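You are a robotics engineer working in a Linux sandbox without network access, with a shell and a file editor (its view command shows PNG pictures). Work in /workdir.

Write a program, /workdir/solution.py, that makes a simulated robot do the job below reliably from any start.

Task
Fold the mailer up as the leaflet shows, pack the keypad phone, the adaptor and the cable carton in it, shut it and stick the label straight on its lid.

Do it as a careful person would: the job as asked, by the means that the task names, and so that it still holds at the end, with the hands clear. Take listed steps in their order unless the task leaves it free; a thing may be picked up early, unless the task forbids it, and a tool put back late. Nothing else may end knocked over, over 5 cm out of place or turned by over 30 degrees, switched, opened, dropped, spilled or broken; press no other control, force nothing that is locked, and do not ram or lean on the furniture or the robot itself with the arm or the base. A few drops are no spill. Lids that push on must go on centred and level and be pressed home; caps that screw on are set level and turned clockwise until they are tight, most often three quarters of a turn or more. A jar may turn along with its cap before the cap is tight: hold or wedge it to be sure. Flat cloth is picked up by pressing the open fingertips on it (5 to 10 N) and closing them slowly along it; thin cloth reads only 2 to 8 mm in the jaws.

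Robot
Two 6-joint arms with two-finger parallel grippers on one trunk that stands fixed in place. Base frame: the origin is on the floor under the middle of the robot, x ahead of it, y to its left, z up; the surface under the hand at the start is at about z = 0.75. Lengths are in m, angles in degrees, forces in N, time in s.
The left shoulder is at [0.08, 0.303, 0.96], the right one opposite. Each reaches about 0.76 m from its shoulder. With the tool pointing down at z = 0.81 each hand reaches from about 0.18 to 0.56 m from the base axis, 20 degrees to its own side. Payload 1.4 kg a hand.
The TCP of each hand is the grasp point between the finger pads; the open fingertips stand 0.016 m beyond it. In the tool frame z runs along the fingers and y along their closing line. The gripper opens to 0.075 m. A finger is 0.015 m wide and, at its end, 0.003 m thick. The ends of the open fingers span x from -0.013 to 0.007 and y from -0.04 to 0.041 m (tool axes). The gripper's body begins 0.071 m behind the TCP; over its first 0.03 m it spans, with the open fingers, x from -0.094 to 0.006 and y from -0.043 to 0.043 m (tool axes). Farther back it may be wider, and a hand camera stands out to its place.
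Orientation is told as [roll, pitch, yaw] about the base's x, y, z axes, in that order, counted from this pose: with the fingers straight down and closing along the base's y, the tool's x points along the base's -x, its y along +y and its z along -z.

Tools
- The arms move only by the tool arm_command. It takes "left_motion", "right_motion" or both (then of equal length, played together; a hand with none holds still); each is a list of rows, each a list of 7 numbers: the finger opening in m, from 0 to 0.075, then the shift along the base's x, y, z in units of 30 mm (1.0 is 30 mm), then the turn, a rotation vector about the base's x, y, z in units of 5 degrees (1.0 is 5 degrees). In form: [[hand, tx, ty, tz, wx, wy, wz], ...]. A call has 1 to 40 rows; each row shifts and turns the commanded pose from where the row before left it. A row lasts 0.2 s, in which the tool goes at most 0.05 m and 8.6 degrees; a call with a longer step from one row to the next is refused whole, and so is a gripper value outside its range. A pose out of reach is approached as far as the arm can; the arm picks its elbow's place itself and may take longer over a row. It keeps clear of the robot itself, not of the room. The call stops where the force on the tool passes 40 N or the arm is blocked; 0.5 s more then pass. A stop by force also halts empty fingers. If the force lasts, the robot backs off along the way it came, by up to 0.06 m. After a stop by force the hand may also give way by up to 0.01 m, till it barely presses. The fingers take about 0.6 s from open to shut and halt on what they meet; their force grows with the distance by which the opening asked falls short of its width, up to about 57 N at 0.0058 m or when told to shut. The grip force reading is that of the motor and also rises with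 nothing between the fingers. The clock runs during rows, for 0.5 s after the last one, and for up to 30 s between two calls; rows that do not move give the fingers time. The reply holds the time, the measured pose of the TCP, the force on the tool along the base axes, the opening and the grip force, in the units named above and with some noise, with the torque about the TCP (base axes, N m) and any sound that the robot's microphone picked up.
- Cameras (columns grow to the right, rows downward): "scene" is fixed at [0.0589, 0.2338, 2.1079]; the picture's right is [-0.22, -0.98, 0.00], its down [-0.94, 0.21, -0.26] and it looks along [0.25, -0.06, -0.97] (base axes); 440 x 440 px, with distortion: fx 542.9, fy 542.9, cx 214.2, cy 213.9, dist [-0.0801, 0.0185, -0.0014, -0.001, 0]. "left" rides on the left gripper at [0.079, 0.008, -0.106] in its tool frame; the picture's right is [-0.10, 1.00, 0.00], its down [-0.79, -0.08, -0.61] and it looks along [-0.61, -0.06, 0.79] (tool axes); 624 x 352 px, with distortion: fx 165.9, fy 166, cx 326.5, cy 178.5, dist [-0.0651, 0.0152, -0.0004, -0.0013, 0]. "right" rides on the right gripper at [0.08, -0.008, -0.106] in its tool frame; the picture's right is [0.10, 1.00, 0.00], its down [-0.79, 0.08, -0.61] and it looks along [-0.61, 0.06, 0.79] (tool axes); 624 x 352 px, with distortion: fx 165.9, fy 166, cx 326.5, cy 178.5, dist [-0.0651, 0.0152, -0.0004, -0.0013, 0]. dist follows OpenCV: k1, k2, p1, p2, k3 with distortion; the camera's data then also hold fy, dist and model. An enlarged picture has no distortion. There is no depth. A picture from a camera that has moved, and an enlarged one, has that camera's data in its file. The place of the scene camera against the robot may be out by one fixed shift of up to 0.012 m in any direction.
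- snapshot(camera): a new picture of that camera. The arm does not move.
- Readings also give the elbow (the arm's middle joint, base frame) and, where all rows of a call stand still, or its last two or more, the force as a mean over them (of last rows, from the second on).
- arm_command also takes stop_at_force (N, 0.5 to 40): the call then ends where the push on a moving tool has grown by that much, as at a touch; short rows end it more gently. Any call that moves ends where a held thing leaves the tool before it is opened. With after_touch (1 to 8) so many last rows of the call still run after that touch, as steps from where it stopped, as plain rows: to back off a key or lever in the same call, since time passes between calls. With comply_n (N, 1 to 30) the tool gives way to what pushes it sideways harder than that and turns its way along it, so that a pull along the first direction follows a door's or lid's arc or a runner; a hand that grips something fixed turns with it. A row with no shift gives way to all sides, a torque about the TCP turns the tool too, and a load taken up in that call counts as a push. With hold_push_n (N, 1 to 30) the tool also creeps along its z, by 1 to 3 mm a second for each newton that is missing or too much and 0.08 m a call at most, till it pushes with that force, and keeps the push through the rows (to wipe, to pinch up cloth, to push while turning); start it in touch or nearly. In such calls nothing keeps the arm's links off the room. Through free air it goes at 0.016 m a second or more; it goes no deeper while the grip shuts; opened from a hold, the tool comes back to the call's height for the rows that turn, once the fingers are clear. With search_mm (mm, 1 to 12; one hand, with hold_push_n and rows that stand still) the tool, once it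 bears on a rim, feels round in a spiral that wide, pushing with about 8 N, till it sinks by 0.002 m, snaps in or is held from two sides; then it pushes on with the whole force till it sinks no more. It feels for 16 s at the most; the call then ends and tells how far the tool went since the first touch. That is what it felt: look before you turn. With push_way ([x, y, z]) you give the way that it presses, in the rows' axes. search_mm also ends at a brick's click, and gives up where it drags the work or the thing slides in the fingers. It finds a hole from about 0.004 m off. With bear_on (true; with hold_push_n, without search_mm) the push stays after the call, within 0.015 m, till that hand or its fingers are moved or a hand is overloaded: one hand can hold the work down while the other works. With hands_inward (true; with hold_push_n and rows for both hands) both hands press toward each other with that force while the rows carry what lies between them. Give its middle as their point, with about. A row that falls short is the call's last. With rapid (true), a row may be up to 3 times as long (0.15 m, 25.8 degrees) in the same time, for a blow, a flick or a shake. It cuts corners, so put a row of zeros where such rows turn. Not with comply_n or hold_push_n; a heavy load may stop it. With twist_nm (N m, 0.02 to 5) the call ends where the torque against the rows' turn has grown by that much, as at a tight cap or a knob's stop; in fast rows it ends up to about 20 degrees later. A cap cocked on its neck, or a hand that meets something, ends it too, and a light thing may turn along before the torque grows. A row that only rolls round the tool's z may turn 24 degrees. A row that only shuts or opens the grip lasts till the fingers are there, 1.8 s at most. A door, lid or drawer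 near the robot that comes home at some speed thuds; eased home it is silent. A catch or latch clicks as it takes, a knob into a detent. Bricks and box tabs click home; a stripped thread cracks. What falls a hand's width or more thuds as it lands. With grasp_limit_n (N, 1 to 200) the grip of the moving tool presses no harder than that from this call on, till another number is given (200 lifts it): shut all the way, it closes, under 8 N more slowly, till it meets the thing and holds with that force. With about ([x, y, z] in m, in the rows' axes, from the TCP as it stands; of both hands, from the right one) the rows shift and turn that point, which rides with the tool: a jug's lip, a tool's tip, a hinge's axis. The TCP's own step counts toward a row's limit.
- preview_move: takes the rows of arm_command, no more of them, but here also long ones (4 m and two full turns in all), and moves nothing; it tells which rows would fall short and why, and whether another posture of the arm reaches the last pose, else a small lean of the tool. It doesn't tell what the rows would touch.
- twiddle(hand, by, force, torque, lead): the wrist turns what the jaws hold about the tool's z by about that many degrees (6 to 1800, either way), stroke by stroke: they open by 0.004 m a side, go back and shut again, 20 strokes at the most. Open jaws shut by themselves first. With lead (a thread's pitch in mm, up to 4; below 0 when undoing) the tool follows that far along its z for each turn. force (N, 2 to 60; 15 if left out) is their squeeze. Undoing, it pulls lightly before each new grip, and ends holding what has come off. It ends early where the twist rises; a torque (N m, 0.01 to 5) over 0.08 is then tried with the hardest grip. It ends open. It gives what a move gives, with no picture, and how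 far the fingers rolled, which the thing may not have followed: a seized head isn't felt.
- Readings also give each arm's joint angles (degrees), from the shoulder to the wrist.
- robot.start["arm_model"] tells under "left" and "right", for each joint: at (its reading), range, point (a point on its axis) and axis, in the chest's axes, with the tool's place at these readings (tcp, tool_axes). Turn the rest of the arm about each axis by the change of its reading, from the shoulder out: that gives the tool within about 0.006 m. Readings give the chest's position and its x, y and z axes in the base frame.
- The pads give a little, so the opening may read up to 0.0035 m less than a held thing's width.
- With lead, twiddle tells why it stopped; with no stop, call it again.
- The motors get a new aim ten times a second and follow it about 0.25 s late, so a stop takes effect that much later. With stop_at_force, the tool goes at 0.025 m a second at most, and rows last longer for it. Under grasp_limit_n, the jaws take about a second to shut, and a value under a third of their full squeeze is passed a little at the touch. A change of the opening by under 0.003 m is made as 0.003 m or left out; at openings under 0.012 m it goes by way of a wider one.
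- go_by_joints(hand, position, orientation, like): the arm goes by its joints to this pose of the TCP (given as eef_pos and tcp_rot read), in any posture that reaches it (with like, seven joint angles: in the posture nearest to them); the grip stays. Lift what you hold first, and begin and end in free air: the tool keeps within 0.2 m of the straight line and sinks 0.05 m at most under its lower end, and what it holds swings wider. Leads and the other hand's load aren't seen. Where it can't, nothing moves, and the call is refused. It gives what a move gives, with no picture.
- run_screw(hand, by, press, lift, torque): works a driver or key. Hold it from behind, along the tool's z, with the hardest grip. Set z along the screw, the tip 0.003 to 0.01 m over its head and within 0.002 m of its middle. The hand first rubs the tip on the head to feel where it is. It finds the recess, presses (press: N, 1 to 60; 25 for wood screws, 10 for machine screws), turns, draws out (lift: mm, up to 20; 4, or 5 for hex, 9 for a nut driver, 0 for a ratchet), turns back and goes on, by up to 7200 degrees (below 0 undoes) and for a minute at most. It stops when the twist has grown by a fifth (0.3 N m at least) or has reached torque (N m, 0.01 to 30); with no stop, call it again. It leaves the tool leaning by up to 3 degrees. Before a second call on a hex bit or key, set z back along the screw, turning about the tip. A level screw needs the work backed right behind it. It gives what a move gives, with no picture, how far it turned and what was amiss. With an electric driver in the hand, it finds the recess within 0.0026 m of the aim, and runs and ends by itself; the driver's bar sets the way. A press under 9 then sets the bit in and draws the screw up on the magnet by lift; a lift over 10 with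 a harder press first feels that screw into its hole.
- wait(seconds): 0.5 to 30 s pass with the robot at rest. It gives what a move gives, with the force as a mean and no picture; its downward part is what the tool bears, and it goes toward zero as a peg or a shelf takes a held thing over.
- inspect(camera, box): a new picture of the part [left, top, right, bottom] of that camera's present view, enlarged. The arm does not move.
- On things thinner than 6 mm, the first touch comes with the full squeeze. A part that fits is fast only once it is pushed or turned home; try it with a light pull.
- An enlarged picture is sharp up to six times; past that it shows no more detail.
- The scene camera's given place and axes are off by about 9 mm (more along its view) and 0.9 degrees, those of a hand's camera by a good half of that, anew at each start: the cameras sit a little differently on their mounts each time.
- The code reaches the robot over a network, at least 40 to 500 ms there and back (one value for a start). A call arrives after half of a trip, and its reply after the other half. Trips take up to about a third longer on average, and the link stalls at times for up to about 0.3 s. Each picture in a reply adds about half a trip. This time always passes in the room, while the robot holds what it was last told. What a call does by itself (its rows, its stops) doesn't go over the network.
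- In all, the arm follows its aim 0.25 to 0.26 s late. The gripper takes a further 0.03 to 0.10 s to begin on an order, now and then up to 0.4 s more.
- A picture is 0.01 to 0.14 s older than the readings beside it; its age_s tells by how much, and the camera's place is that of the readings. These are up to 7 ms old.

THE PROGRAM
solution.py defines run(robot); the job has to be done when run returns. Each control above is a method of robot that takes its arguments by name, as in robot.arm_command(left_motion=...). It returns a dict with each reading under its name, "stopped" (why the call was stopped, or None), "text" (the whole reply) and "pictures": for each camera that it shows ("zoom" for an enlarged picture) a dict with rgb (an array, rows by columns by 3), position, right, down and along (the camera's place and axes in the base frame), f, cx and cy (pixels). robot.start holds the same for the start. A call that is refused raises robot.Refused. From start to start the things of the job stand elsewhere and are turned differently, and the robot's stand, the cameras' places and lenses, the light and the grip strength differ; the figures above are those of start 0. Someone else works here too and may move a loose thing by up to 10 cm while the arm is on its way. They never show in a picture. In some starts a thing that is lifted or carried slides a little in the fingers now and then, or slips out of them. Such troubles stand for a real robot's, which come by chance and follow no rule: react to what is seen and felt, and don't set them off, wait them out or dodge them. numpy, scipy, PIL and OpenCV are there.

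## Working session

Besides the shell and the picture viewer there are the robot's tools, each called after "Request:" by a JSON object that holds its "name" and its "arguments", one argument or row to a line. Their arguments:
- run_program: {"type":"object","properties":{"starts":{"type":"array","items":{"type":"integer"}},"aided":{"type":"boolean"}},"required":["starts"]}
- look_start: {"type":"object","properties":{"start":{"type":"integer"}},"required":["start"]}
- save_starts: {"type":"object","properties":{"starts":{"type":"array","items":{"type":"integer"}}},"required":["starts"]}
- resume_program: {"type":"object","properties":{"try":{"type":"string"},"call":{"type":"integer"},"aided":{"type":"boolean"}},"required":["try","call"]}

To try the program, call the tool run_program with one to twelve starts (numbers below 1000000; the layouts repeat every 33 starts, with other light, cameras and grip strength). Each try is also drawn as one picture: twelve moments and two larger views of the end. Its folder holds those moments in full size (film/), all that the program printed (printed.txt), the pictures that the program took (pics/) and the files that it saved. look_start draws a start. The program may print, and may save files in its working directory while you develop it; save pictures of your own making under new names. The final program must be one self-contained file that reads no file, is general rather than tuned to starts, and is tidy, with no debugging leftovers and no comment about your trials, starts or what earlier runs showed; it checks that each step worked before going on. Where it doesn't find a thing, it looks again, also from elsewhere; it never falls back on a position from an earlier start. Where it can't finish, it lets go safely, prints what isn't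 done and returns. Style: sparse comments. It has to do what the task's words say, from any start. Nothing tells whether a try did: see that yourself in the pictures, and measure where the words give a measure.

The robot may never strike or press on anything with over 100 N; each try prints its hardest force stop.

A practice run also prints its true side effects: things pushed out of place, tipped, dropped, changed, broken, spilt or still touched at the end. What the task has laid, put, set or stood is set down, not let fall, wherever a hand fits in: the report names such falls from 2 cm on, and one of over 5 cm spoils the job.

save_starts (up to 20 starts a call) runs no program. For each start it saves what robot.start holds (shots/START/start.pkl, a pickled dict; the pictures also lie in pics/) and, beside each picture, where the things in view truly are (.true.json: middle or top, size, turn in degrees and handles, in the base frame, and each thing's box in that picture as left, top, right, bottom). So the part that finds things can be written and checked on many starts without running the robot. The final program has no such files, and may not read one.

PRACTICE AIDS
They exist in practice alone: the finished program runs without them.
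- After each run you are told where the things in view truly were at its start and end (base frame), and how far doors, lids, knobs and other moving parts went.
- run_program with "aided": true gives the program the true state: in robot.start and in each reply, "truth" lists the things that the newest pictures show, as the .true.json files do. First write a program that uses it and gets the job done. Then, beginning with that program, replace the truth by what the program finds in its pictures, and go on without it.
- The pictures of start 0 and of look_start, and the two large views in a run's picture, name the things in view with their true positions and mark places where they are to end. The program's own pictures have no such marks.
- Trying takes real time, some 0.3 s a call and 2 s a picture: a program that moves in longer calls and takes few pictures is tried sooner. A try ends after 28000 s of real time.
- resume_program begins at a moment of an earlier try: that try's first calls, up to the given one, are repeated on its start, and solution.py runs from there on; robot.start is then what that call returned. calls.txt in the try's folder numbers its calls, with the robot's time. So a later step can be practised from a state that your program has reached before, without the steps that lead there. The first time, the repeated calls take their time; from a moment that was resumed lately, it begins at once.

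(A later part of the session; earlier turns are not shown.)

Request:
{"name": "run_program", "arguments": {
  "starts": [132,125,118,168,172,173,177,180,187,197,169,186],
  "aided": true
}}

```text
start 132: the program ran to its end; ended at 1082 s after 662 calls; force stops 1, the hardest at 40 N; side effects: none; picture: runs/098_start132/film.png
truly, at the start (base frame, m): mailer middle [0.418, 0.101, 0.751], turned -94.0 degrees; keypad phone middle [0.325, 0.451, 0.758], turned -173.0 degrees; mailer inside top [0.422, 0.101, 0.753], turned -94.0 degrees; adaptor middle [0.433, 0.417, 0.761], turned -119.0 degrees; cable carton middle [0.59, 0.314, 0.759], turned 108.0 degrees; label middle [0.53, -0.126, 0.825], turned -81.0 degrees; mailer left inner wall middle [0.431, 0.298, 0.751], turned to 0.0 degrees (shut 90.0, open 0.0); mailer left front ear middle [0.342, 0.223, 0.751], turned to -0.0 degrees (shut 90.0, open 0.0); mailer left wall top middle [0.429, 0.263, 0.751], turned to 0.0 degrees (shut 90.0, open 0.0); mailer left outer wall middle [0.426, 0.229, 0.751], turned to -0.0 degrees (shut 90.0, open 0.0); green lead middle [0.353, 0.551, 0.752]; green plug middle [0.462, 0.527, 0.756], turned -90.0 degrees; mailer right inner wall middle [0.405, -0.095, 0.751], turned to 0.0 degrees (shut 90.0, open 0.0); mailer left back ear middle [0.509, 0.212, 0.751], turned to 0.0 degrees (shut 90.0, open 0.0); green plug middle [0.462, 0.575, 0.756], turned -90.0 degrees; mailer front wall middle [0.333, 0.107, 0.751], turned to 0.0 degrees (shut 90.0, open 0.0)
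truly, at the end (base frame, m): mailer middle [0.374, 0.126, 0.751], turned -82.0 degrees; cable carton middle [0.375, 0.153, 0.779], turned 100.0 degrees; label middle [0.374, 0.122, 0.814], turned -85.0 degrees; green lead middle [0.353, 0.551, 0.752]; blue lead middle [0.353, 0.663, 0.752]; green plug middle [0.462, 0.575, 0.756], turned -90.0 degrees; green plug middle [0.462, 0.527, 0.756], turned -90.0 degrees; blue plug middle [0.461, 0.639, 0.755], turned -90.0 degrees; blue plug middle [0.46, 0.687, 0.754], turned -90.0 degrees; yellow plug middle [0.464, 0.749, 0.755], turned -90.0 degrees; mailer left wall top middle [0.362, 0.218, 0.815], turned to 82.8 degrees (shut 90.0, open 0.0); mailer left outer wall middle [0.361, 0.221, 0.783], turned to 89.6 degrees (shut 90.0, open 0.0); mailer left inner wall middle [0.362, 0.214, 0.784], turned to 96.5 degrees (shut 90.0, open 0.0); mailer left lid wing middle [0.364, 0.21, 0.789], turned to 89.1 degrees (shut 90.0, open 0.0)
truly, parts that move: mailer left inner wall turns from 90 (shut) to 0 (open) degrees: 0 at the start, 0 to 110.2 on the way, 96.5 at the end; mailer left front ear turns from 90 (shut) to 0 (open) degrees: -0 at the start, -0 to 172 on the way, 89.5 at the end; mailer left wall top turns from 90 (shut) to 0 (open) degrees: 0 at the start, -0.1 to 98 on the way, 82.8 at the end; mailer left outer wall turns from 90 (shut) to 0 (open) degrees: -0 at the start, -0 to 90.5 on the way, 89.6 at the end; mailer right inner wall turns from 90 (shut) to 0 (open) degrees: 0 at the start, 0 to 111.7 on the way, 96.4 at the end; mailer left back ear turns from 90 (shut) to 0 (open) degrees: 0 at the start, -13.6 to 168.1 on the way, 89.5 at the end; mailer front wall turns from 90 (shut) to 0 (open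) degrees: 0 at the start, 0 to 99.5 on the way, 89.3 at the end; mailer back wall turns from 90 (shut) to 0 (open) degrees: -0 at the start, -0 to 143.7 on the way, 91.1 at the end
all steps

start 125: the program ran to its end; ended at 1218 s after 664 calls; force stops 0; side effects: none; picture: runs/098_start125/film.png
truly, at the start (base frame, m): mailer middle [0.287, -0.006, 0.751], turned -87.0 degrees; keypad phone middle [0.449, 0.282, 0.758], turned -29.0 degrees; mailer inside top [0.291, -0.006, 0.753], turned -87.0 degrees; adaptor middle [0.546, 0.2, 0.761], turned 151.0 degrees; cable carton middle [0.654, 0.294, 0.759], turned 137.0 degrees; label middle [0.428, -0.308, 0.825], turned -72.0 degrees; mailer left inner wall middle [0.277, 0.19, 0.751], turned to 0.0 degrees (shut 90.0, open 0.0); mailer front wall middle [0.202, -0.01, 0.751], turned to -0.0 degrees (shut 90.0, open 0.0); mailer right outer wall middle [0.293, -0.133, 0.751], turned to -0.0 degrees (shut 90.0, open 0.0); mailer left wall top middle [0.279, 0.156, 0.751], turned to 0.0 degrees (shut 90.0, open 0.0); mailer right front ear middle [0.209, -0.127, 0.751], turned to -0.0 degrees (shut 90.0, open 0.0); mailer left outer wall middle [0.28, 0.121, 0.751], turned to -0.0 degrees (shut 90.0, open 0.0); mailer left back ear middle [0.365, 0.114, 0.751], turned to 0.0 degrees (shut 90.0, open 0.0); mailer back wall middle [0.372, -0.002, 0.751], turned to -0.0 degrees (shut 90.0, open 0.0); mailer right wall top middle [0.295, -0.168, 0.751], turned to 0.0 degrees (shut 90.0, open 0.0); mailer right back ear middle [0.377, -0.118, 0.751], turned to 0.0 degrees (shut 90.0, open 0.0)
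truly, at the end (base frame, m): mailer middle [0.39, 0.068, 0.751], turned -82.0 degrees; cable carton middle [0.394, 0.095, 0.779], turned 96.0 degrees; label middle [0.386, 0.067, 0.814], turned -82.0 degrees; blue lead middle [0.303, 0.563, 0.752]; green lead middle [0.303, 0.451, 0.752]; blue plug middle [0.411, 0.539, 0.755], turned -90.0 degrees; blue plug middle [0.41, 0.587, 0.754], turned -90.0 degrees; green plug middle [0.412, 0.475, 0.756], turned -90.0 degrees; yellow plug middle [0.414, 0.649, 0.755], turned -90.0 degrees; green plug middle [0.412, 0.427, 0.756], turned -90.0 degrees; label feeder middle [0.476, -0.292, 0.787], turned -72.0 degrees; mailer left wall top middle [0.377, 0.16, 0.815], turned to 81.7 degrees (shut 90.0, open 0.0)
truly, parts that move: mailer left inner wall turns from 90 (shut) to 0 (open) degrees: 0 at the start, 0 to 110 on the way, 97.6 at the end; mailer front wall turns from 90 (shut) to 0 (open) degrees: -0 at the start, -0 to 96.2 on the way, 89.3 at the end; mailer right outer wall turns from 90 (shut) to 0 (open) degrees: -0 at the start, -0.1 to 90.4 on the way, 89.6 at the end; mailer left wall top turns from 90 (shut) to 0 (open) degrees: 0 at the start, -0.1 to 97.8 on the way, 81.7 at the end; mailer right front ear turns from 90 (shut) to 0 (open) degrees: -0 at the start, -0 to 172 on the way, 89.5 at the end; mailer left outer wall turns from 90 (shut) to 0 (open) degrees: -0 at the start, -0 to 90.4 on the way, 89.6 at the end; mailer left back ear turns from 90 (shut) to 0 (open) degrees: 0 at the start, -14.3 to 169.9 on the way, 89.5 at the end; mailer back wall turns from 90 (shut) to 0 (open) degrees: -0 at the start, -0 to 144 on the way, 91 at the end
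all steps

start 118: the program ran to its end; ended at 1469 s after 736 calls; force stops 0; side effects: none; picture: runs/098_start118/film.png
truly, at the start (base frame, m): mailer middle [0.472, -0.176, 0.751], turned -10.0 degrees; keypad phone middle [0.287, 0.127, 0.758], turned -12.0 degrees; mailer inside top [0.473, -0.172, 0.753], turned -10.0 degrees; adaptor middle [0.593, 0.194, 0.761], turned 18.0 degrees; cable carton middle [0.402, 0.261, 0.759], turned 30.0 degrees; label middle [0.479, -0.389, 0.825], turned -95.0 degrees; mailer left front ear middle [0.343, -0.238, 0.751], turned to -0.0 degrees (shut 90.0, open 0.0); mailer left outer wall middle [0.346, -0.153, 0.751], turned to -0.0 degrees (shut 90.0, open 0.0); mailer left wall top middle [0.312, -0.147, 0.751], turned to 0.0 degrees (shut 90.0, open 0.0); mailer left inner wall middle [0.278, -0.141, 0.751], turned to 0.0 degrees (shut 90.0, open 0.0); mailer left lid wing middle [0.396, 0.01, 0.751], turned to 0.0 degrees (shut 90.0, open 0.0); mailer front wall middle [0.457, -0.26, 0.751], turned to 0.0 degrees (shut 90.0, open 0.0); mailer left back ear middle [0.373, -0.073, 0.751], turned to 0.0 degrees (shut 90.0, open 0.0); mailer back wall middle [0.487, -0.092, 0.751], turned to -0.0 degrees (shut 90.0, open 0.0); mailer tuck flap middle [0.517, 0.07, 0.751], turned to -0.0 degrees (shut 90.0, open 0.0); mailer lid middle [0.502, -0.009, 0.751], turned to -0.0 degrees (shut 90.0, open 0.0)
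truly, at the end (base frame, m): mailer middle [0.397, 0.075, 0.751], turned -82.0 degrees; mailer inside top [0.401, 0.075, 0.753], turned -82.0 degrees; cable carton middle [0.403, 0.104, 0.779], turned 96.0 degrees; label middle [0.396, 0.075, 0.814], turned -81.0 degrees; blue lead middle [0.353, 0.463, 0.752]; yellow plug middle [0.464, 0.549, 0.755], turned -90.0 degrees; green lead middle [0.353, 0.351, 0.752]; blue plug middle [0.46, 0.487, 0.754], turned -90.0 degrees; blue plug middle [0.461, 0.439, 0.755], turned -90.0 degrees; label feeder middle [0.53, -0.393, 0.787], turned -95.0 degrees; green plug middle [0.462, 0.375, 0.756], turned -90.0 degrees; green plug middle [0.462, 0.327, 0.756], turned -90.0 degrees; mailer left wall top middle [0.384, 0.166, 0.815], turned to 82.9 degrees (shut 90.0, open 0.0)
truly, parts that move: mailer left front ear turns from 90 (shut) to 0 (open) degrees: -0 at the start, -0 to 172 on the way, 89.5 at the end; mailer left outer wall turns from 90 (shut) to 0 (open) degrees: -0 at the start, -0 to 90.4 on the way, 89.6 at the end; mailer left wall top turns from 90 (shut) to 0 (open) degrees: 0 at the start, 0 to 97.7 on the way, 82.9 at the end; mailer left inner wall turns from 90 (shut) to 0 (open) degrees: 0 at the start, 0 to 109.3 on the way, 96.4 at the end; mailer left lid wing turns from 90 (shut) to 0 (open) degrees: 0 at the start, 0 to 172 on the way, 91.1 at the end; mailer front wall turns from 90 (shut) to 0 (open) degrees: 0 at the start, 0 to 103.4 on the way, 89.3 at the end; mailer left back ear turns from 90 (shut) to 0 (open) degrees: 0 at the start, -2.8 to 168.5 on the way, 89.5 at the end; mailer back wall turns from 90 (shut) to 0 (open) degrees: -0 at the start, -0 to 139.9 on the way, 91.1 at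 the end
all steps

start 168: the program ran to its end; ended at 1250 s after 738 calls; force stops 0; side effects: none; picture: runs/098_start168/film.png
truly, at the start (base frame, m): mailer middle [0.424, -0.012, 0.751], turned -90.0 degrees; keypad phone middle [0.419, 0.319, 0.758], turned 101.0 degrees; mailer inside top [0.428, -0.012, 0.753], turned -90.0 degrees; adaptor middle [0.715, 0.196, 0.761], turned -148.0 degrees; cable carton middle [0.555, 0.261, 0.759], turned -12.0 degrees; label middle [0.509, -0.29, 0.825], turned -117.0 degrees; mailer left inner wall middle [0.423, 0.185, 0.751], turned to 0.0 degrees (shut 90.0, open 0.0); mailer left front ear middle [0.339, 0.104, 0.751], turned to -0.0 degrees (shut 90.0, open 0.0); mailer left wall top middle [0.423, 0.15, 0.751], turned to 0.0 degrees (shut 90.0, open 0.0); mailer left outer wall middle [0.423, 0.116, 0.751], turned to -0.0 degrees (shut 90.0, open 0.0); green lead middle [0.403, 0.401, 0.752]; mailer left back ear middle [0.507, 0.105, 0.751], turned to 0.0 degrees (shut 90.0, open 0.0); green plug middle [0.512, 0.377, 0.756], turned -90.0 degrees; mailer front wall middle [0.339, -0.013, 0.751], turned to 0.0 degrees (shut 90.0, open 0.0); mailer right inner wall middle [0.426, -0.209, 0.751], turned to 0.0 degrees (shut 90.0, open 0.0); green plug middle [0.512, 0.425, 0.756], turned -90.0 degrees
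truly, at the end (base frame, m): mailer middle [0.396, 0.068, 0.751], turned -82.0 degrees; cable carton middle [0.399, 0.098, 0.779], turned -84.0 degrees; label middle [0.392, 0.067, 0.814], turned -81.0 degrees; blue lead middle [0.403, 0.513, 0.752]; green lead middle [0.403, 0.401, 0.752]; blue plug middle [0.51, 0.537, 0.754], turned -90.0 degrees; yellow plug middle [0.514, 0.599, 0.755], turned -90.0 degrees; blue plug middle [0.511, 0.489, 0.755], turned -90.0 degrees; green plug middle [0.512, 0.425, 0.756], turned -90.0 degrees; label feeder middle [0.554, -0.314, 0.787], turned -117.0 degrees; green plug middle [0.512, 0.377, 0.756], turned -90.0 degrees
truly, parts that move: mailer left inner wall turns from 90 (shut) to 0 (open) degrees: 0 at the start, 0 to 109.2 on the way, 96.7 at the end; mailer left front ear turns from 90 (shut) to 0 (open) degrees: -0 at the start, -0 to 172 on the way, 89.5 at the end; mailer left wall top turns from 90 (shut) to 0 (open) degrees: 0 at the start, 0 to 95.6 on the way, 82.6 at the end; mailer left outer wall turns from 90 (shut) to 0 (open) degrees: -0 at the start, -0 to 90.5 on the way, 89.6 at the end; mailer left back ear turns from 90 (shut) to 0 (open) degrees: 0 at the start, -13.5 to 168.7 on the way, 89.5 at the end; mailer front wall turns from 90 (shut) to 0 (open) degrees: 0 at the start, 0 to 99.4 on the way, 89.3 at the end; mailer right inner wall turns from 90 (shut) to 0 (open) degrees: 0 at the start, 0 to 108.2 on the way, 96.4 at the end; mailer right wall top turns from 90 (shut) to 0 (open) degrees: 0 at the start, -0.9 to 98.1 on the way, 82.9 at the end
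all steps

start 172: the program ran to its end; ended at 1040 s after 629 calls; force stops 1, the hardest at 40 N; side effects: none; picture: runs/098_start172/film.png
truly, at the start (base frame, m): mailer middle [0.422, 0.122, 0.751], turned -86.0 degrees; keypad phone middle [0.379, 0.41, 0.758], turned -145.0 degrees; mailer inside top [0.426, 0.122, 0.753], turned -86.0 degrees; adaptor middle [0.545, 0.344, 0.761], turned 160.0 degrees; cable carton middle [0.557, 0.441, 0.759], turned 120.0 degrees; label middle [0.393, -0.222, 0.825], turned -85.0 degrees; mailer right front ear middle [0.347, 0.0, 0.751], turned to -0.0 degrees (shut 90.0, open 0.0); mailer front wall middle [0.337, 0.115, 0.751], turned to 0.0 degrees (shut 90.0, open 0.0); mailer right outer wall middle [0.432, -0.005, 0.751], turned to -0.0 degrees (shut 90.0, open 0.0); mailer right wall top middle [0.435, -0.04, 0.751], turned to 0.0 degrees (shut 90.0, open 0.0); mailer right inner wall middle [0.438, -0.074, 0.751], turned to 0.0 degrees (shut 90.0, open 0.0); mailer left front ear middle [0.329, 0.231, 0.751], turned to -0.0 degrees (shut 90.0, open 0.0); mailer right back ear middle [0.515, 0.013, 0.751], turned to 0.0 degrees (shut 90.0, open 0.0); green lead middle [0.403, 0.551, 0.752]; label feeder middle [0.444, -0.218, 0.787], turned -85.0 degrees; mailer back wall middle [0.508, 0.129, 0.751], turned to -0.0 degrees (shut 90.0, open 0.0)
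truly, at the end (base frame, m): cable carton middle [0.385, 0.151, 0.779], turned 96.0 degrees; label middle [0.38, 0.119, 0.814], turned -82.0 degrees; green lead middle [0.403, 0.551, 0.752]; blue lead middle [0.403, 0.663, 0.752]; green plug middle [0.512, 0.575, 0.756], turned -90.0 degrees; green plug middle [0.512, 0.527, 0.756], turned -90.0 degrees; blue plug middle [0.511, 0.639, 0.755], turned -90.0 degrees; label feeder middle [0.444, -0.218, 0.787], turned -85.0 degrees; blue plug middle [0.51, 0.687, 0.754], turned -90.0 degrees; mailer left wall top middle [0.368, 0.211, 0.815], turned to 81.6 degrees (shut 90.0, open 0.0); yellow plug middle [0.514, 0.749, 0.755], turned -90.0 degrees; mailer left front ear middle [0.338, 0.206, 0.782], turned to 89.5 degrees (shut 90.0, open 0.0); mailer left outer wall middle [0.368, 0.214, 0.783], turned to 89.6 degrees (shut 90.0, open 0.0); mailer left inner wall middle [0.369, 0.207, 0.785], turned to 97.7 degrees (shut 90.0, open 0.0); mailer left lid wing middle [0.37, 0.203, 0.789], turned to 89.1 degrees (shut 90.0, open 0.0)
truly, parts that move: mailer right front ear turns from 90 (shut) to 0 (open) degrees: -0 at the start, -0 to 172 on the way, 89.5 at the end; mailer front wall turns from 90 (shut) to 0 (open) degrees: 0 at the start, 0 to 99.9 on the way, 89.3 at the end; mailer right outer wall turns from 90 (shut) to 0 (open) degrees: -0 at the start, -0.1 to 90.4 on the way, 89.6 at the end; mailer right wall top turns from 90 (shut) to 0 (open) degrees: 0 at the start, -0.8 to 97.2 on the way, 81.5 at the end; mailer right inner wall turns from 90 (shut) to 0 (open) degrees: 0 at the start, 0 to 109 on the way, 97.8 at the end; mailer left front ear turns from 90 (shut) to 0 (open) degrees: -0 at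 the start, -0 to 172 on the way, 89.5 at the end; mailer right back ear turns from 90 (shut) to 0 (open) degrees: 0 at the start, -13.2 to 164.5 on the way, 89.5 at the end; mailer back wall turns from 90 (shut) to 0 (open) degrees: -0 at the start, -0 to 143.5 on the way, 91 at the end
all steps

start 173: the program ran to its end; ended at 1166 s after 668 calls; force stops 1, the hardest at 40 N; side effects: none; picture: runs/098_start173/film.png
truly, at the start (base frame, m): mailer middle [0.446, 0.042, 0.751], turned -111.0 degrees; keypad phone middle [0.412, 0.26, 0.758], turned -65.0 degrees; mailer inside top [0.449, 0.041, 0.753], turned -111.0 degrees; adaptor middle [0.633, 0.246, 0.761], turned 156.0 degrees; cable carton middle [0.726, 0.126, 0.759], turned -166.0 degrees; label middle [0.545, -0.3, 0.825], turned -116.0 degrees; mailer right front ear middle [0.326, -0.036, 0.751], turned to -0.0 degrees (shut 90.0, open 0.0); mailer right inner wall middle [0.376, -0.141, 0.751], turned to 0.0 degrees (shut 90.0, open 0.0); mailer right wall top middle [0.388, -0.109, 0.751], turned to 0.0 degrees (shut 90.0, open 0.0); blue lead middle [0.453, 0.513, 0.752]; mailer right outer wall middle [0.4, -0.077, 0.751], turned to -0.0 degrees (shut 90.0, open 0.0); green lead middle [0.453, 0.401, 0.752]; mailer front wall middle [0.366, 0.073, 0.751], turned to 0.0 degrees (shut 90.0, open 0.0); mailer right back ear middle [0.483, -0.096, 0.751], turned to 0.0 degrees (shut 90.0, open 0.0); blue plug middle [0.561, 0.489, 0.755], turned -90.0 degrees; blue plug middle [0.56, 0.537, 0.754], turned -90.0 degrees
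truly, at the end (base frame, m): mailer middle [0.382, 0.064, 0.751], turned -83.0 degrees; mailer inside top [0.386, 0.064, 0.753], turned -83.0 degrees; adaptor middle [0.396, 0.033, 0.781], turned 93.0 degrees; cable carton middle [0.383, 0.094, 0.779], turned -86.0 degrees; label middle [0.377, 0.06, 0.814], turned -81.0 degrees; blue lead middle [0.453, 0.513, 0.752]; green lead middle [0.453, 0.401, 0.752]; blue plug middle [0.56, 0.537, 0.754], turned -90.0 degrees; yellow plug middle [0.564, 0.599, 0.755], turned -90.0 degrees; blue plug middle [0.561, 0.489, 0.755], turned -90.0 degrees; green plug middle [0.562, 0.425, 0.756], turned -90.0 degrees; label feeder middle [0.591, -0.322, 0.787], turned -116.0 degrees; green plug middle [0.562, 0.377, 0.756], turned -90.0 degrees
truly, parts that move: mailer right front ear turns from 90 (shut) to 0 (open) degrees: -0 at the start, -0 to 172 on the way, 89.5 at the end; mailer right inner wall turns from 90 (shut) to 0 (open) degrees: 0 at the start, 0 to 111 on the way, 96.6 at the end; mailer right wall top turns from 90 (shut) to 0 (open) degrees: 0 at the start, -0.9 to 97.5 on the way, 82.7 at the end; mailer right outer wall turns from 90 (shut) to 0 (open) degrees: -0 at the start, -0 to 90.4 on the way, 89.6 at the end; mailer front wall turns from 90 (shut) to 0 (open) degrees: 0 at the start, 0 to 99.4 on the way, 89.3 at the end; mailer right back ear turns from 90 (shut) to 0 (open) degrees: 0 at the start, -13.5 to 163.5 on the way, 89.5 at the end; mailer left front ear turns from 90 (shut) to 0 (open) degrees: -0 at the start, -0 to 172 on the way, 89.5 at the end; mailer left outer wall turns from 90 (shut) to 0 (open) degrees: -0 at the start, -0 to 90.4 on the way, 89.6 at the end
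all steps

start 177: the program ran to its end; ended at 1144 s after 658 calls; force stops 0; side effects: none; picture: runs/098_start177/film.png
truly, at the start (base frame, m): mailer middle [0.413, -0.057, 0.751], turned -66.0 degrees; keypad phone middle [0.39, 0.271, 0.758], turned 77.0 degrees; mailer inside top [0.417, -0.055, 0.753], turned -66.0 degrees; adaptor middle [0.556, 0.208, 0.761], turned 147.0 degrees; cable carton middle [0.632, 0.23, 0.759], turned -3.0 degrees; label middle [0.416, -0.358, 0.825], turned -98.0 degrees; mailer front wall middle [0.335, -0.091, 0.751], turned to 0.0 degrees (shut 90.0, open 0.0); mailer right front ear middle [0.383, -0.197, 0.751], turned to -0.0 degrees (shut 90.0, open 0.0); blue lead middle [0.403, 0.513, 0.752]; mailer left front ear middle [0.289, 0.016, 0.751], turned to -0.0 degrees (shut 90.0, open 0.0); green lead middle [0.403, 0.401, 0.752]; mailer right outer wall middle [0.464, -0.173, 0.751], turned to -0.0 degrees (shut 90.0, open 0.0); mailer right wall top middle [0.478, -0.205, 0.751], turned to 0.0 degrees (shut 90.0, open 0.0); mailer left outer wall middle [0.362, 0.06, 0.751], turned to -0.0 degrees (shut 90.0, open 0.0); mailer right inner wall middle [0.492, -0.237, 0.751], turned to 0.0 degrees (shut 90.0, open 0.0); mailer back wall middle [0.491, -0.022, 0.751], turned to -0.0 degrees (shut 90.0, open 0.0)
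truly, at the end (base frame, m): mailer middle [0.401, 0.057, 0.751], turned -86.0 degrees; cable carton middle [0.404, 0.084, 0.779], turned 93.0 degrees; label middle [0.398, 0.055, 0.814], turned -82.0 degrees; blue lead middle [0.403, 0.513, 0.752]; green lead middle [0.403, 0.401, 0.752]; label feeder middle [0.467, -0.365, 0.787], turned -98.0 degrees; blue plug middle [0.51, 0.537, 0.754], turned -90.0 degrees; yellow plug middle [0.514, 0.599, 0.755], turned -90.0 degrees; blue plug middle [0.511, 0.489, 0.755], turned -90.0 degrees; green plug middle [0.512, 0.425, 0.756], turned -90.0 degrees; green plug middle [0.512, 0.377, 0.756], turned -90.0 degrees
truly, parts that move: mailer front wall turns from 90 (shut) to 0 (open) degrees: 0 at the start, 0 to 98.4 on the way, 89.4 at the end; mailer right front ear turns from 90 (shut) to 0 (open) degrees: -0 at the start, -0 to 172 on the way, 89.5 at the end; mailer left front ear turns from 90 (shut) to 0 (open) degrees: -0 at the start, -0 to 172 on the way, 89.5 at the end; mailer right outer wall turns from 90 (shut) to 0 (open) degrees: -0 at the start, -0.1 to 90.4 on the way, 89.6 at the end; mailer right wall top turns from 90 (shut) to 0 (open) degrees: 0 at the start, -0.8 to 97.9 on the way, 82.1 at the end; mailer left outer wall turns from 90 (shut) to 0 (open) degrees: -0 at the start, -0 to 90.4 on the way, 89.6 at the end; mailer right inner wall turns from 90 (shut) to 0 (open) degrees: 0 at the start, 0 to 111.6 on the way, 97.2 at the end; mailer back wall turns from 90 (shut) to 0 (open) degrees: -0 at the start, -0 to 143.9 on the way, 91 at the end
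all steps

start 180: the program ran to its end; ended at 1050 s after 590 calls; force stops 0; side effects: none; picture: runs/098_start180/film.png
truly, at the start (base frame, m): mailer middle [0.405, 0.136, 0.751], turned -115.0 degrees; keypad phone middle [0.384, 0.422, 0.758], turned -8.0 degrees; mailer inside top [0.409, 0.134, 0.753], turned -115.0 degrees; adaptor middle [0.667, 0.326, 0.761], turned 76.0 degrees; cable carton middle [0.484, 0.441, 0.759], turned -55.0 degrees; label middle [0.543, -0.134, 0.825], turned -85.0 degrees; mailer right front ear middle [0.28, 0.067, 0.751], turned to -0.0 degrees (shut 90.0, open 0.0); mailer right wall top middle [0.336, -0.011, 0.751], turned to 0.0 degrees (shut 90.0, open 0.0); mailer right inner wall middle [0.321, -0.042, 0.751], turned to 0.0 degrees (shut 90.0, open 0.0); mailer right outer wall middle [0.351, 0.021, 0.751], turned to -0.0 degrees (shut 90.0, open 0.0); mailer right back ear middle [0.432, -0.005, 0.751], turned to 0.0 degrees (shut 90.0, open 0.0); mailer front wall middle [0.328, 0.173, 0.751], turned to 0.0 degrees (shut 90.0, open 0.0); mailer left front ear middle [0.379, 0.277, 0.751], turned to -0.0 degrees (shut 90.0, open 0.0); mailer back wall middle [0.483, 0.099, 0.751], turned to -0.0 degrees (shut 90.0, open 0.0); mailer right lid wing middle [0.513, -0.034, 0.751], turned to 0.0 degrees (shut 90.0, open 0.0); mailer left outer wall middle [0.46, 0.251, 0.751], turned to -0.0 degrees (shut 90.0, open 0.0)
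truly, at the end (base frame, m): mailer middle [0.39, 0.065, 0.751], turned -82.0 degrees; cable carton middle [0.39, 0.094, 0.779], turned -81.0 degrees; label middle [0.393, 0.061, 0.814], turned -84.0 degrees; green lead middle [0.403, 0.551, 0.752]; blue lead middle [0.403, 0.663, 0.752]; green plug middle [0.512, 0.527, 0.756], turned -90.0 degrees; green plug middle [0.512, 0.575, 0.756], turned -90.0 degrees; blue plug middle [0.511, 0.639, 0.755], turned -90.0 degrees; blue plug middle [0.51, 0.687, 0.754], turned -90.0 degrees; yellow plug middle [0.514, 0.749, 0.755], turned -90.0 degrees
truly, parts that move: mailer right front ear turns from 90 (shut) to 0 (open) degrees: -0 at the start, -0 to 172 on the way, 89.5 at the end; mailer right wall top turns from 90 (shut) to 0 (open) degrees: 0 at the start, -0.8 to 97.4 on the way, 84.3 at the end; mailer right inner wall turns from 90 (shut) to 0 (open) degrees: 0 at the start, 0 to 109.9 on the way, 95.1 at the end; mailer right outer wall turns from 90 (shut) to 0 (open) degrees: -0 at the start, -0.1 to 90.4 on the way, 89.6 at the end; mailer right back ear turns from 90 (shut) to 0 (open) degrees: 0 at the start, -14 to 163.9 on the way, 89.5 at the end; mailer front wall turns from 90 (shut) to 0 (open) degrees: 0 at the start, 0 to 100.1 on the way, 89.4 at the end; mailer left front ear turns from 90 (shut) to 0 (open) degrees: -0 at the start, -0 to 172 on the way, 89.5 at the end; mailer back wall turns from 90 (shut) to 0 (open) degrees: -0 at the start, -0 to 143.7 on the way, 91 at the end
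all steps

start 187: the program ran to its end; ended at 1314 s after 645 calls; force stops 0; side effects: none; picture: runs/098_start187/film.png
truly, at the start (base frame, m): mailer middle [0.383, -0.005, 0.751], turned -96.0 degrees; keypad phone middle [0.407, 0.303, 0.758], turned 165.0 degrees; mailer inside top [0.387, -0.005, 0.753], turned -96.0 degrees; adaptor middle [0.557, 0.204, 0.761], turned -84.0 degrees; cable carton middle [0.68, 0.129, 0.759], turned 166.0 degrees; label middle [0.544, -0.313, 0.825], turned -106.0 degrees; mailer left inner wall middle [0.405, 0.191, 0.751], turned to 0.0 degrees (shut 90.0, open 0.0); mailer left wall top middle [0.401, 0.157, 0.751], turned to 0.0 degrees (shut 90.0, open 0.0); mailer left front ear middle [0.313, 0.12, 0.751], turned to -0.0 degrees (shut 90.0, open 0.0); mailer left outer wall middle [0.398, 0.122, 0.751], turned to -0.0 degrees (shut 90.0, open 0.0); mailer right front ear middle [0.287, -0.111, 0.751], turned to -0.0 degrees (shut 90.0, open 0.0); mailer left back ear middle [0.48, 0.101, 0.751], turned to 0.0 degrees (shut 90.0, open 0.0); mailer right outer wall middle [0.369, -0.132, 0.751], turned to -0.0 degrees (shut 90.0, open 0.0); mailer front wall middle [0.299, 0.005, 0.751], turned to -0.0 degrees (shut 90.0, open 0.0); mailer right wall top middle [0.365, -0.166, 0.751], turned to 0.0 degrees (shut 90.0, open 0.0); green lead middle [0.403, 0.401, 0.752]
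truly, at the end (base frame, m): mailer middle [0.399, 0.063, 0.751], turned -82.0 degrees; cable carton middle [0.403, 0.09, 0.779], turned 96.0 degrees; label middle [0.397, 0.06, 0.814], turned -83.0 degrees; blue lead middle [0.403, 0.513, 0.752]; green lead middle [0.403, 0.401, 0.752]; blue plug middle [0.51, 0.537, 0.754], turned -90.0 degrees; yellow plug middle [0.514, 0.599, 0.755], turned -90.0 degrees; blue plug middle [0.511, 0.489, 0.755], turned -90.0 degrees; green plug middle [0.512, 0.425, 0.756], turned -90.0 degrees; green plug middle [0.512, 0.377, 0.756], turned -90.0 degrees; label feeder middle [0.593, -0.327, 0.787], turned -106.0 degrees; mailer left wall top middle [0.387, 0.155, 0.815], turned to 81.6 degrees (shut 90.0, open 0.0)
truly, parts that move: mailer left inner wall turns from 90 (shut) to 0 (open) degrees: 0 at the start, 0 to 106.9 on the way, 97.6 at the end; mailer left wall top turns from 90 (shut) to 0 (open) degrees: 0 at the start, -0.2 to 97.5 on the way, 81.6 at the end; mailer left front ear turns from 90 (shut) to 0 (open) degrees: -0 at the start, -0 to 172 on the way, 89.5 at the end; mailer left outer wall turns from 90 (shut) to 0 (open) degrees: -0 at the start, -0 to 90.4 on the way, 89.6 at the end; mailer right front ear turns from 90 (shut) to 0 (open) degrees: -0 at the start, -0 to 172 on the way, 89.5 at the end; mailer left back ear turns from 90 (shut) to 0 (open) degrees: 0 at the start, -14 to 164.5 on the way, 89.5 at the end; mailer right outer wall turns from 90 (shut) to 0 (open) degrees: -0 at the start, -0 to 90.4 on the way, 89.6 at the end; mailer front wall turns from 90 (shut) to 0 (open) degrees: -0 at the start, -0 to 101.5 on the way, 89.4 at the end
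all steps

start 197: the program ran to its end; ended at 899 s after 582 calls; force stops 0; side effects: none; picture: runs/098_start197/film.png
truly, at the start (base frame, m): mailer middle [0.434, 0.085, 0.751], turned -79.0 degrees; keypad phone middle [0.374, 0.376, 0.758], turned 110.0 degrees; mailer inside top [0.438, 0.086, 0.753], turned -79.0 degrees; adaptor middle [0.508, 0.472, 0.761], turned -110.0 degrees; cable carton middle [0.573, 0.357, 0.759], turned 13.0 degrees; label middle [0.558, -0.219, 0.825], turned -51.0 degrees; mailer left inner wall middle [0.396, 0.278, 0.751], turned to 0.0 degrees (shut 90.0, open 0.0); mailer left wall top middle [0.403, 0.244, 0.751], turned to 0.0 degrees (shut 90.0, open 0.0); mailer left outer wall middle [0.409, 0.21, 0.751], turned to -0.0 degrees (shut 90.0, open 0.0); mailer left front ear middle [0.329, 0.183, 0.751], turned to -0.0 degrees (shut 90.0, open 0.0); mailer left back ear middle [0.494, 0.215, 0.751], turned to 0.0 degrees (shut 90.0, open 0.0); green lead middle [0.403, 0.551, 0.752]; mailer left lid wing middle [0.58, 0.223, 0.751], turned to 0.0 degrees (shut 90.0, open 0.0); green plug middle [0.512, 0.527, 0.756], turned -90.0 degrees; mailer front wall middle [0.351, 0.068, 0.751], turned to 0.0 degrees (shut 90.0, open 0.0); mailer back wall middle [0.518, 0.102, 0.751], turned to -0.0 degrees (shut 90.0, open 0.0)
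truly, at the end (base frame, m): mailer middle [0.39, 0.063, 0.751], turned -84.0 degrees; cable carton middle [0.396, 0.094, 0.779], turned 94.0 degrees; label middle [0.389, 0.062, 0.814], turned -84.0 degrees; green lead middle [0.403, 0.551, 0.752]; blue lead middle [0.403, 0.663, 0.752]; green plug middle [0.512, 0.575, 0.756], turned -90.0 degrees; green plug middle [0.512, 0.527, 0.756], turned -90.0 degrees; blue plug middle [0.511, 0.639, 0.755], turned -90.0 degrees
truly, parts that move: mailer left inner wall turns from 90 (shut) to 0 (open) degrees: 0 at the start, 0 to 108.3 on the way, 97.8 at the end; mailer left wall top turns from 90 (shut) to 0 (open) degrees: 0 at the start, -0.1 to 92.7 on the way, 81.5 at the end; mailer left outer wall turns from 90 (shut) to 0 (open) degrees: -0 at the start, -0.1 to 90.5 on the way, 89.6 at the end; mailer left front ear turns from 90 (shut) to 0 (open) degrees: -0 at the start, -0 to 172 on the way, 89.5 at the end; mailer left back ear turns from 90 (shut) to 0 (open) degrees: 0 at the start, -12.1 to 165.9 on the way, 89.5 at the end; mailer left lid wing turns from 90 (shut) to 0 (open) degrees: 0 at the start, 0 to 172 on the way, 89.1 at the end; mailer front wall turns from 90 (shut) to 0 (open) degrees: 0 at the start, 0 to 100.5 on the way, 89.3 at the end; mailer back wall turns from 90 (shut) to 0 (open) degrees: -0 at the start, -0 to 143.1 on the way, 91.1 at the end
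all steps

start 169: the program ran to its end; ended at 167 s after 119 calls; force stops 0; side effects: none; picture: runs/098_start169/film.png
truly, at the start (base frame, m): mailer middle [0.406, -0.109, 0.751], turned 16.0 degrees; keypad phone middle [0.24, 0.252, 0.758], turned 155.0 degrees; mailer inside top [0.405, -0.105, 0.753], turned 16.0 degrees; adaptor middle [0.479, 0.223, 0.761], turned 14.0 degrees; cable carton middle [0.356, 0.3, 0.759], turned -62.0 degrees; label middle [0.437, -0.281, 0.825], turned -102.0 degrees; mailer tuck flap middle [0.337, 0.131, 0.751], turned to -0.0 degrees (shut 90.0, open 0.0); mailer lid middle [0.359, 0.054, 0.751], turned to -0.0 degrees (shut 90.0, open 0.0); mailer left lid wing middle [0.256, 0.024, 0.751], turned to 0.0 degrees (shut 90.0, open 0.0); mailer right lid wing middle [0.463, 0.084, 0.751], turned to 0.0 degrees (shut 90.0, open 0.0); mailer left back ear middle [0.271, -0.061, 0.751], turned to 0.0 degrees (shut 90.0, open 0.0); mailer left outer wall middle [0.284, -0.145, 0.751], turned to -0.0 degrees (shut 90.0, open 0.0); mailer left wall top middle [0.25, -0.154, 0.751], turned to 0.0 degrees (shut 90.0, open 0.0); mailer back wall middle [0.382, -0.027, 0.751], turned to -0.0 degrees (shut 90.0, open 0.0); mailer left inner wall middle [0.217, -0.164, 0.751], turned to 0.0 degrees (shut 90.0, open 0.0); mailer left front ear middle [0.318, -0.222, 0.751], turned to -0.0 degrees (shut 90.0, open 0.0)
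truly, at the end (base frame, m): mailer middle [0.406, -0.109, 0.751], turned 16.0 degrees; keypad phone middle [0.24, 0.252, 0.758], turned 155.0 degrees; mailer inside top [0.405, -0.105, 0.753], turned 16.0 degrees; adaptor middle [0.479, 0.223, 0.761], turned 14.0 degrees; cable carton middle [0.356, 0.3, 0.759], turned -62.0 degrees; label middle [0.437, -0.281, 0.825], turned -102.0 degrees; blue lead middle [0.303, 0.513, 0.752]; green lead middle [0.303, 0.401, 0.752]; blue plug middle [0.41, 0.537, 0.754], turned -90.0 degrees; yellow plug middle [0.414, 0.599, 0.755], turned -90.0 degrees; blue plug middle [0.411, 0.489, 0.755], turned -90.0 degrees; green plug middle [0.412, 0.425, 0.756], turned -90.0 degrees; green plug middle [0.412, 0.377, 0.756], turned -90.0 degrees; mailer left front ear middle [0.318, -0.222, 0.751], turned to -0.0 degrees (shut 90.0, open 0.0); label feeder middle [0.487, -0.292, 0.787], turned -102.0 degrees; mailer left inner wall middle [0.217, -0.164, 0.751], turned to 0.0 degrees (shut 90.0, open 0.0)
truly, parts that move: mailer tuck flap turns from 90 (shut) to 0 (open) degrees: -0 at the start, -0 to -0 on the way, -0 at the end; mailer lid turns from 90 (shut) to 0 (open) degrees: -0 at the start, -0 to -0 on the way, -0 at the end; mailer left lid wing turns from 90 (shut) to 0 (open) degrees: 0 at the start, 0 to 0 on the way, 0 at the end; mailer right lid wing turns from 90 (shut) to 0 (open) degrees: 0 at the start, 0 to 0 on the way, 0 at the end; mailer left back ear turns from 90 (shut) to 0 (open) degrees: 0 at the start, 0 to 0 on the way, 0 at the end; mailer left outer wall turns from 90 (shut) to 0 (open) degrees: -0 at the start, -0 to -0 on the way, -0 at the end; mailer left wall top turns from 90 (shut) to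 0 (open) degrees: 0 at the start, 0 to 0 on the way, 0 at the end; mailer back wall turns from 90 (shut) to 0 (open) degrees: -0 at the start, -0 to -0 on the way, -0 at the end
exception in make_room

start 186: the program ran to its end; ended at 1122 s after 672 calls; force stops 2, the hardest at 40 N; side effects: none; picture: runs/098_start186/film.png
truly, at the start (base frame, m): mailer middle [0.406, -0.085, 0.751], turned -85.0 degrees; keypad phone middle [0.426, 0.214, 0.758], turned -145.0 degrees; mailer inside top [0.41, -0.084, 0.753], turned -85.0 degrees; adaptor middle [0.548, 0.128, 0.761], turned 93.0 degrees; cable carton middle [0.543, 0.213, 0.759], turned 162.0 degrees; label middle [0.473, -0.35, 0.825], turned -91.0 degrees; mailer front wall middle [0.321, -0.092, 0.751], turned to 0.0 degrees (shut 90.0, open 0.0); mailer right front ear middle [0.332, -0.208, 0.751], turned to -0.0 degrees (shut 90.0, open 0.0); blue lead middle [0.353, 0.463, 0.752]; mailer right outer wall middle [0.417, -0.212, 0.751], turned to -0.0 degrees (shut 90.0, open 0.0); mailer left front ear middle [0.312, 0.024, 0.751], turned to -0.0 degrees (shut 90.0, open 0.0); mailer right wall top middle [0.42, -0.246, 0.751], turned to 0.0 degrees (shut 90.0, open 0.0); green lead middle [0.353, 0.351, 0.752]; mailer back wall middle [0.491, -0.077, 0.751], turned to -0.0 degrees (shut 90.0, open 0.0); mailer right inner wall middle [0.423, -0.281, 0.751], turned to 0.0 degrees (shut 90.0, open 0.0); mailer left outer wall middle [0.395, 0.042, 0.751], turned to -0.0 degrees (shut 90.0, open 0.0)
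truly, at the end (base frame, m): cable carton middle [0.396, 0.091, 0.779], turned 96.0 degrees; label middle [0.391, 0.061, 0.814], turned -83.0 degrees; blue lead middle [0.353, 0.463, 0.752]; yellow plug middle [0.464, 0.549, 0.755], turned -90.0 degrees; green lead middle [0.353, 0.351, 0.752]; blue plug middle [0.46, 0.487, 0.754], turned -90.0 degrees; blue plug middle [0.461, 0.439, 0.755], turned -90.0 degrees; label feeder middle [0.524, -0.351, 0.787], turned -91.0 degrees; green plug middle [0.462, 0.375, 0.756], turned -90.0 degrees; green plug middle [0.462, 0.327, 0.756], turned -90.0 degrees
truly, parts that move: mailer front wall turns from 90 (shut) to 0 (open) degrees: 0 at the start, 0 to 100.9 on the way, 89.3 at the end; mailer right front ear turns from 90 (shut) to 0 (open) degrees: -0 at the start, -0 to 172 on the way, 89.5 at the end; mailer right outer wall turns from 90 (shut) to 0 (open) degrees: -0 at the start, -0.4 to 90.4 on the way, 89.6 at the end; mailer left front ear turns from 90 (shut) to 0 (open) degrees: -0 at the start, -0 to 172 on the way, 89.5 at the end; mailer right wall top turns from 90 (shut) to 0 (open) degrees: 0 at the start, -0.9 to 98 on the way, 82.7 at the end; mailer back wall turns from 90 (shut) to 0 (open) degrees: -0 at the start, -0 to 140.1 on the way, 91.1 at the end; mailer right inner wall turns from 90 (shut) to 0 (open) degrees: 0 at the start, 0 to 109.9 on the way, 96.6 at the end; mailer left outer wall turns from 90 (shut) to 0 (open) degrees: -0 at the start, -0 to 90.4 on the way, 89.6 at the end
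all steps
```

```bash
cd /workdir; cp -r src /tmp/src_098; cut -c1-190 runs/098_start169/log.txt | head -90; tail -15 runs/098_start169/log.txt | cut -c1-200
```

```text
   ~park l[ 1  1 -1] r[-1  0  1]
   .find_blank (0.394 -0.098 106) [-14  -8   1] 0 t0
   ~park l[-1  1  0]
   ~park r[ 0 -1 -1]
   .calibrate [0.1 0.1 0.1 0.5 0.4] (0.407 -0.107 107) [-2  1  1] -1 t0
   .find_blank (0.407 -0.107 107) [-2  2  1] -1 t0
   .fit_label (0.439 -0.278 -12) 0.0750 1.00
   .find_label (0.439 -0.278 -12) [-1 -3 75] -0 t0
   .search keypad phone plain 0.91 (0.237 0.252 66) [ 1 -2  8] -1 t0
   .search adaptor white 0.93 (0.478 0.216 106) [ 7 -2 11] -2 t0
   .search cable carton green 0.96 (0.353 0.302 28) [ 2 -2  9] 0 t0
#### survey call 21 t=28 real 60
21 #### m[-2 1 1] -1 
== ckpt survey call 21
   .plan 44.1 (0.365 0.030 20) (0.400 0.060 10) (0.395 0.050 10) (0.400 0.180 5) (0.400 0.060 5) (0.400 0.060 5) ['keypad phone', 'adaptor', 'cable carton'] edge 0.178
   .search keypad phone plain 0.92 (0.237 0.252 66) [ 1 -2  8] -1 t0
   .previews False
   .previews True
   .previews True
   .previews True
  [27] >> left hand out of reach, approached as far as the arm can: row 20 (row 20: the arm would meet the robot's body; short by 0.023 m and 2.0 degrees)
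27 travel+23 L[602 263 199] F[3 4 6] w71 m[-2 1 1] -1 
  [28] >> left hand out of reach, approached as far as the arm can: row 1 (row 1: the arm would meet the robot's body; short by 0.029 m and 2.0 degrees)
28 travel+23 L[602 262 199] F[4 3 6] w71 m[-2 1 1] -1 
   .travel False
  [29] >> left hand out of reach, approached as far as the arm can: row 1 (row 1: the arm would meet the robot's body; short by 0.009 m and 1.0 degrees)
  [30] >> left hand out of reach, approached as far as the arm can: row 1 (row 1: the arm would meet the robot's body; short by 0.029 m and 2.0 degrees)
30 move+32 L[602 262 199] F[4 3 5] w71 m[-2 1 1] -1 
30 pick+5 L[602 262 199] F[4 3 5] w71 m[-2 1 1] -1 
   .in_place False
   .pick False keypad phone (0, 10) w71
32 withdraw+1 L[600 253 218] F[3 2 -3] w71 m[-2 1 1] -1 
33 travel+23 L[681 -18 212] F[-2 3 -1] w75 m[-2 1 1] -1 
   .travel True
   .search keypad phone plain 0.92 (0.237 0.252 66) [ 1 -2  8] -1 t0
   .previews False
   .previews True
   .previews True
   .previews True
  [39] >> left hand out of reach, approached as far as the arm can: row 20 (row 20: the arm would meet the robot's body; short by 0.023 m and 2.0 degrees)
39 travel+23 L[602 263 198] F[2 3 3] w70 m[-2 1 1] -1 
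  [40] >> left hand out of reach, approached as far as the arm can: row 1 (row 1: the arm would meet the robot's body; short by 0.027 m and 2.0 degrees)
40 travel+23 L[602 262 198] F[3 3 7] w70 m[-2 1 1] -1 
   .travel False
  [41] >> left hand out of reach, approached as far as the arm can: row 1 (row 1: the arm would meet the robot's body; short by 0.008 m and 1.0 degrees)
  [42] >> left hand out of reach, approached as far as the arm can: row 1 (row 1: the arm would meet the robot's body; short by 0.028 m and 2.0 degrees)
42 move+32 L[602 262 198] F[3 3 6] w70 m[-2 1 1] -1 
42 pick+5 L[602 262 198] F[3 3 6] w70 m[-2 1 1] -1 
   .in_place False
   .pick False keypad phone (0, 10) w70
44 withdraw+1 L[599 253 218] F[1 2 -4] w70 m[-2 1 1] -1 
45 travel+23 L[684 -20 212] F[-1 2 -1] w75 m[-2 1 1] -1 
   .travel True
   .search keypad phone plain 0.92 (0.237 0.252 66) [ 1 -2  8] -1 t0
   .previews False
   .previews True
   .previews True
   .previews True
  [51] >> left hand out of reach, approached as far as the arm can: row 20 (row 20: the arm would meet the robot's body; short by 0.024 m and 2.0 degrees)
51 travel+23 L[601 262 198] F[3 2 6] w71 m[-2 1 1] -1 
  [52] >> left hand out of reach, approached as far as the arm can: row 1 (row 1: the arm would meet the robot's body; short by 0.028 m and 2.0 degrees)
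52 travel+23 L[602 262 199] F[4 4 7] w71 m[-2 1 1] -1 
   .travel False
  [53] >> left hand out of reach, approached as far as the arm can: row 1 (row 1: the arm would meet the robot's body; short by 0.008 m and 1.0 degrees)
  [54] >> left hand out of reach, approached as far as the arm can: row 1 (row 1: the arm would meet the robot's body; short by 0.029 m and 2.0 degrees)
54 move+32 L[602 262 199] F[4 3 7] w71 m[-2 1 1] -1 
54 pick+5 L[602 262 199] F[4 3 7] w71 m[-2 1 1] -1 
  [55] >> left hand out of reach, approached as far as the arm can: row 1 (row 1: the arm would meet the robot's body; short by 0.023 m and 2.0 degrees)
55 follow+5 L[602 261 199] F[2 2 6] w71 m[-2 1 1] -1 
  [56] >> left hand out of reach, approached as far as the arm can: row 1 (row 1: the arm would meet the robot's body; short by 0.02 m and 2.0 degrees)
56 pick+11 L[602 261 199] F[3 3 6] w71 m[-2 1 1] -1 
  [57] >> left hand out of reach, approached as far as the arm can: row 1 (row 1: the arm would meet the robot's body; short by 0.008 m and 1.0 degrees)
57 pick+21 L[602 261 199] F[4 3 7] w71 m[-2 1 1] -1 
  [58] >> left hand out of reach, approached as far as the arm can: row 1 (row 1: the arm would meet the robot's body; short by 0.027 m and 2.0 degrees)
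58 pick+22 L[602 261 199] F[4 2 6] w71 m[-2 1 1] -1 
   .pick False keypad phone (0, 10) w71
59 withdraw+1 L[600 254 217] F[2 1 -4] w71 m[-2 1 1] -1 
60 travel+23 L[682 -20 212] F[-1 1 -1] w75 m[-2 1 1] -1 
   .travel True
   .search keypad phone plain 0.92 (0.237 0.252 66) [ 1 -2  8] -1 t0
   .previews False
   .previews True
   .previews True
   .previews True
  [66] >> left hand out of reach, approached as far as the arm can: row 20 (row 20: the arm would meet the robot's body; short by 0.016 m and 0.0 degrees)
66 travel+23 L[597 256 194] F[4 2 4] w70 m[-2 1 1] -1 
  [67] >> left hand out of reach, approached as far as the arm can: row 1 (row 1: the arm would meet the robot's body; short by 0.021 m and 1.0 degrees)
67 travel+23 L[597 255 194] F[5 3 4] w70 m[-2 1 1] -1 
   .travel False
  [68] >> left hand out of reach, approached as far as the arm can: row 2 (row 2: the arm would meet the robot's body; short by 0.026 m and 1.0 degrees)
   .pick False keypad phone (0, -10) w70
118 withdraw+1 L[592 256 218] F[1 0 -2] w70 m[-2 1 1] -1 
119 travel+23 L[683 -17 214] F[-1 2 -2] w75 m[-2 1 1] -1 
   .travel True
#### FAIL make_room Traceback (most recent call last):
  File "solution.py", line 2745, in steps
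    try: step()
         ~~~~^^
  File "solution.py", line 2284, in make_room
    self.arrange(way, in_way)
    ~~~~~~~~~~~~^^^^^^^^^^^^^
  File "solution.py", line 2052, in arrange
    raise Trouble(f"the {thing.name} could not be moved aside")
<run_path>.Trouble: the keypad phone could not be moved aside
```

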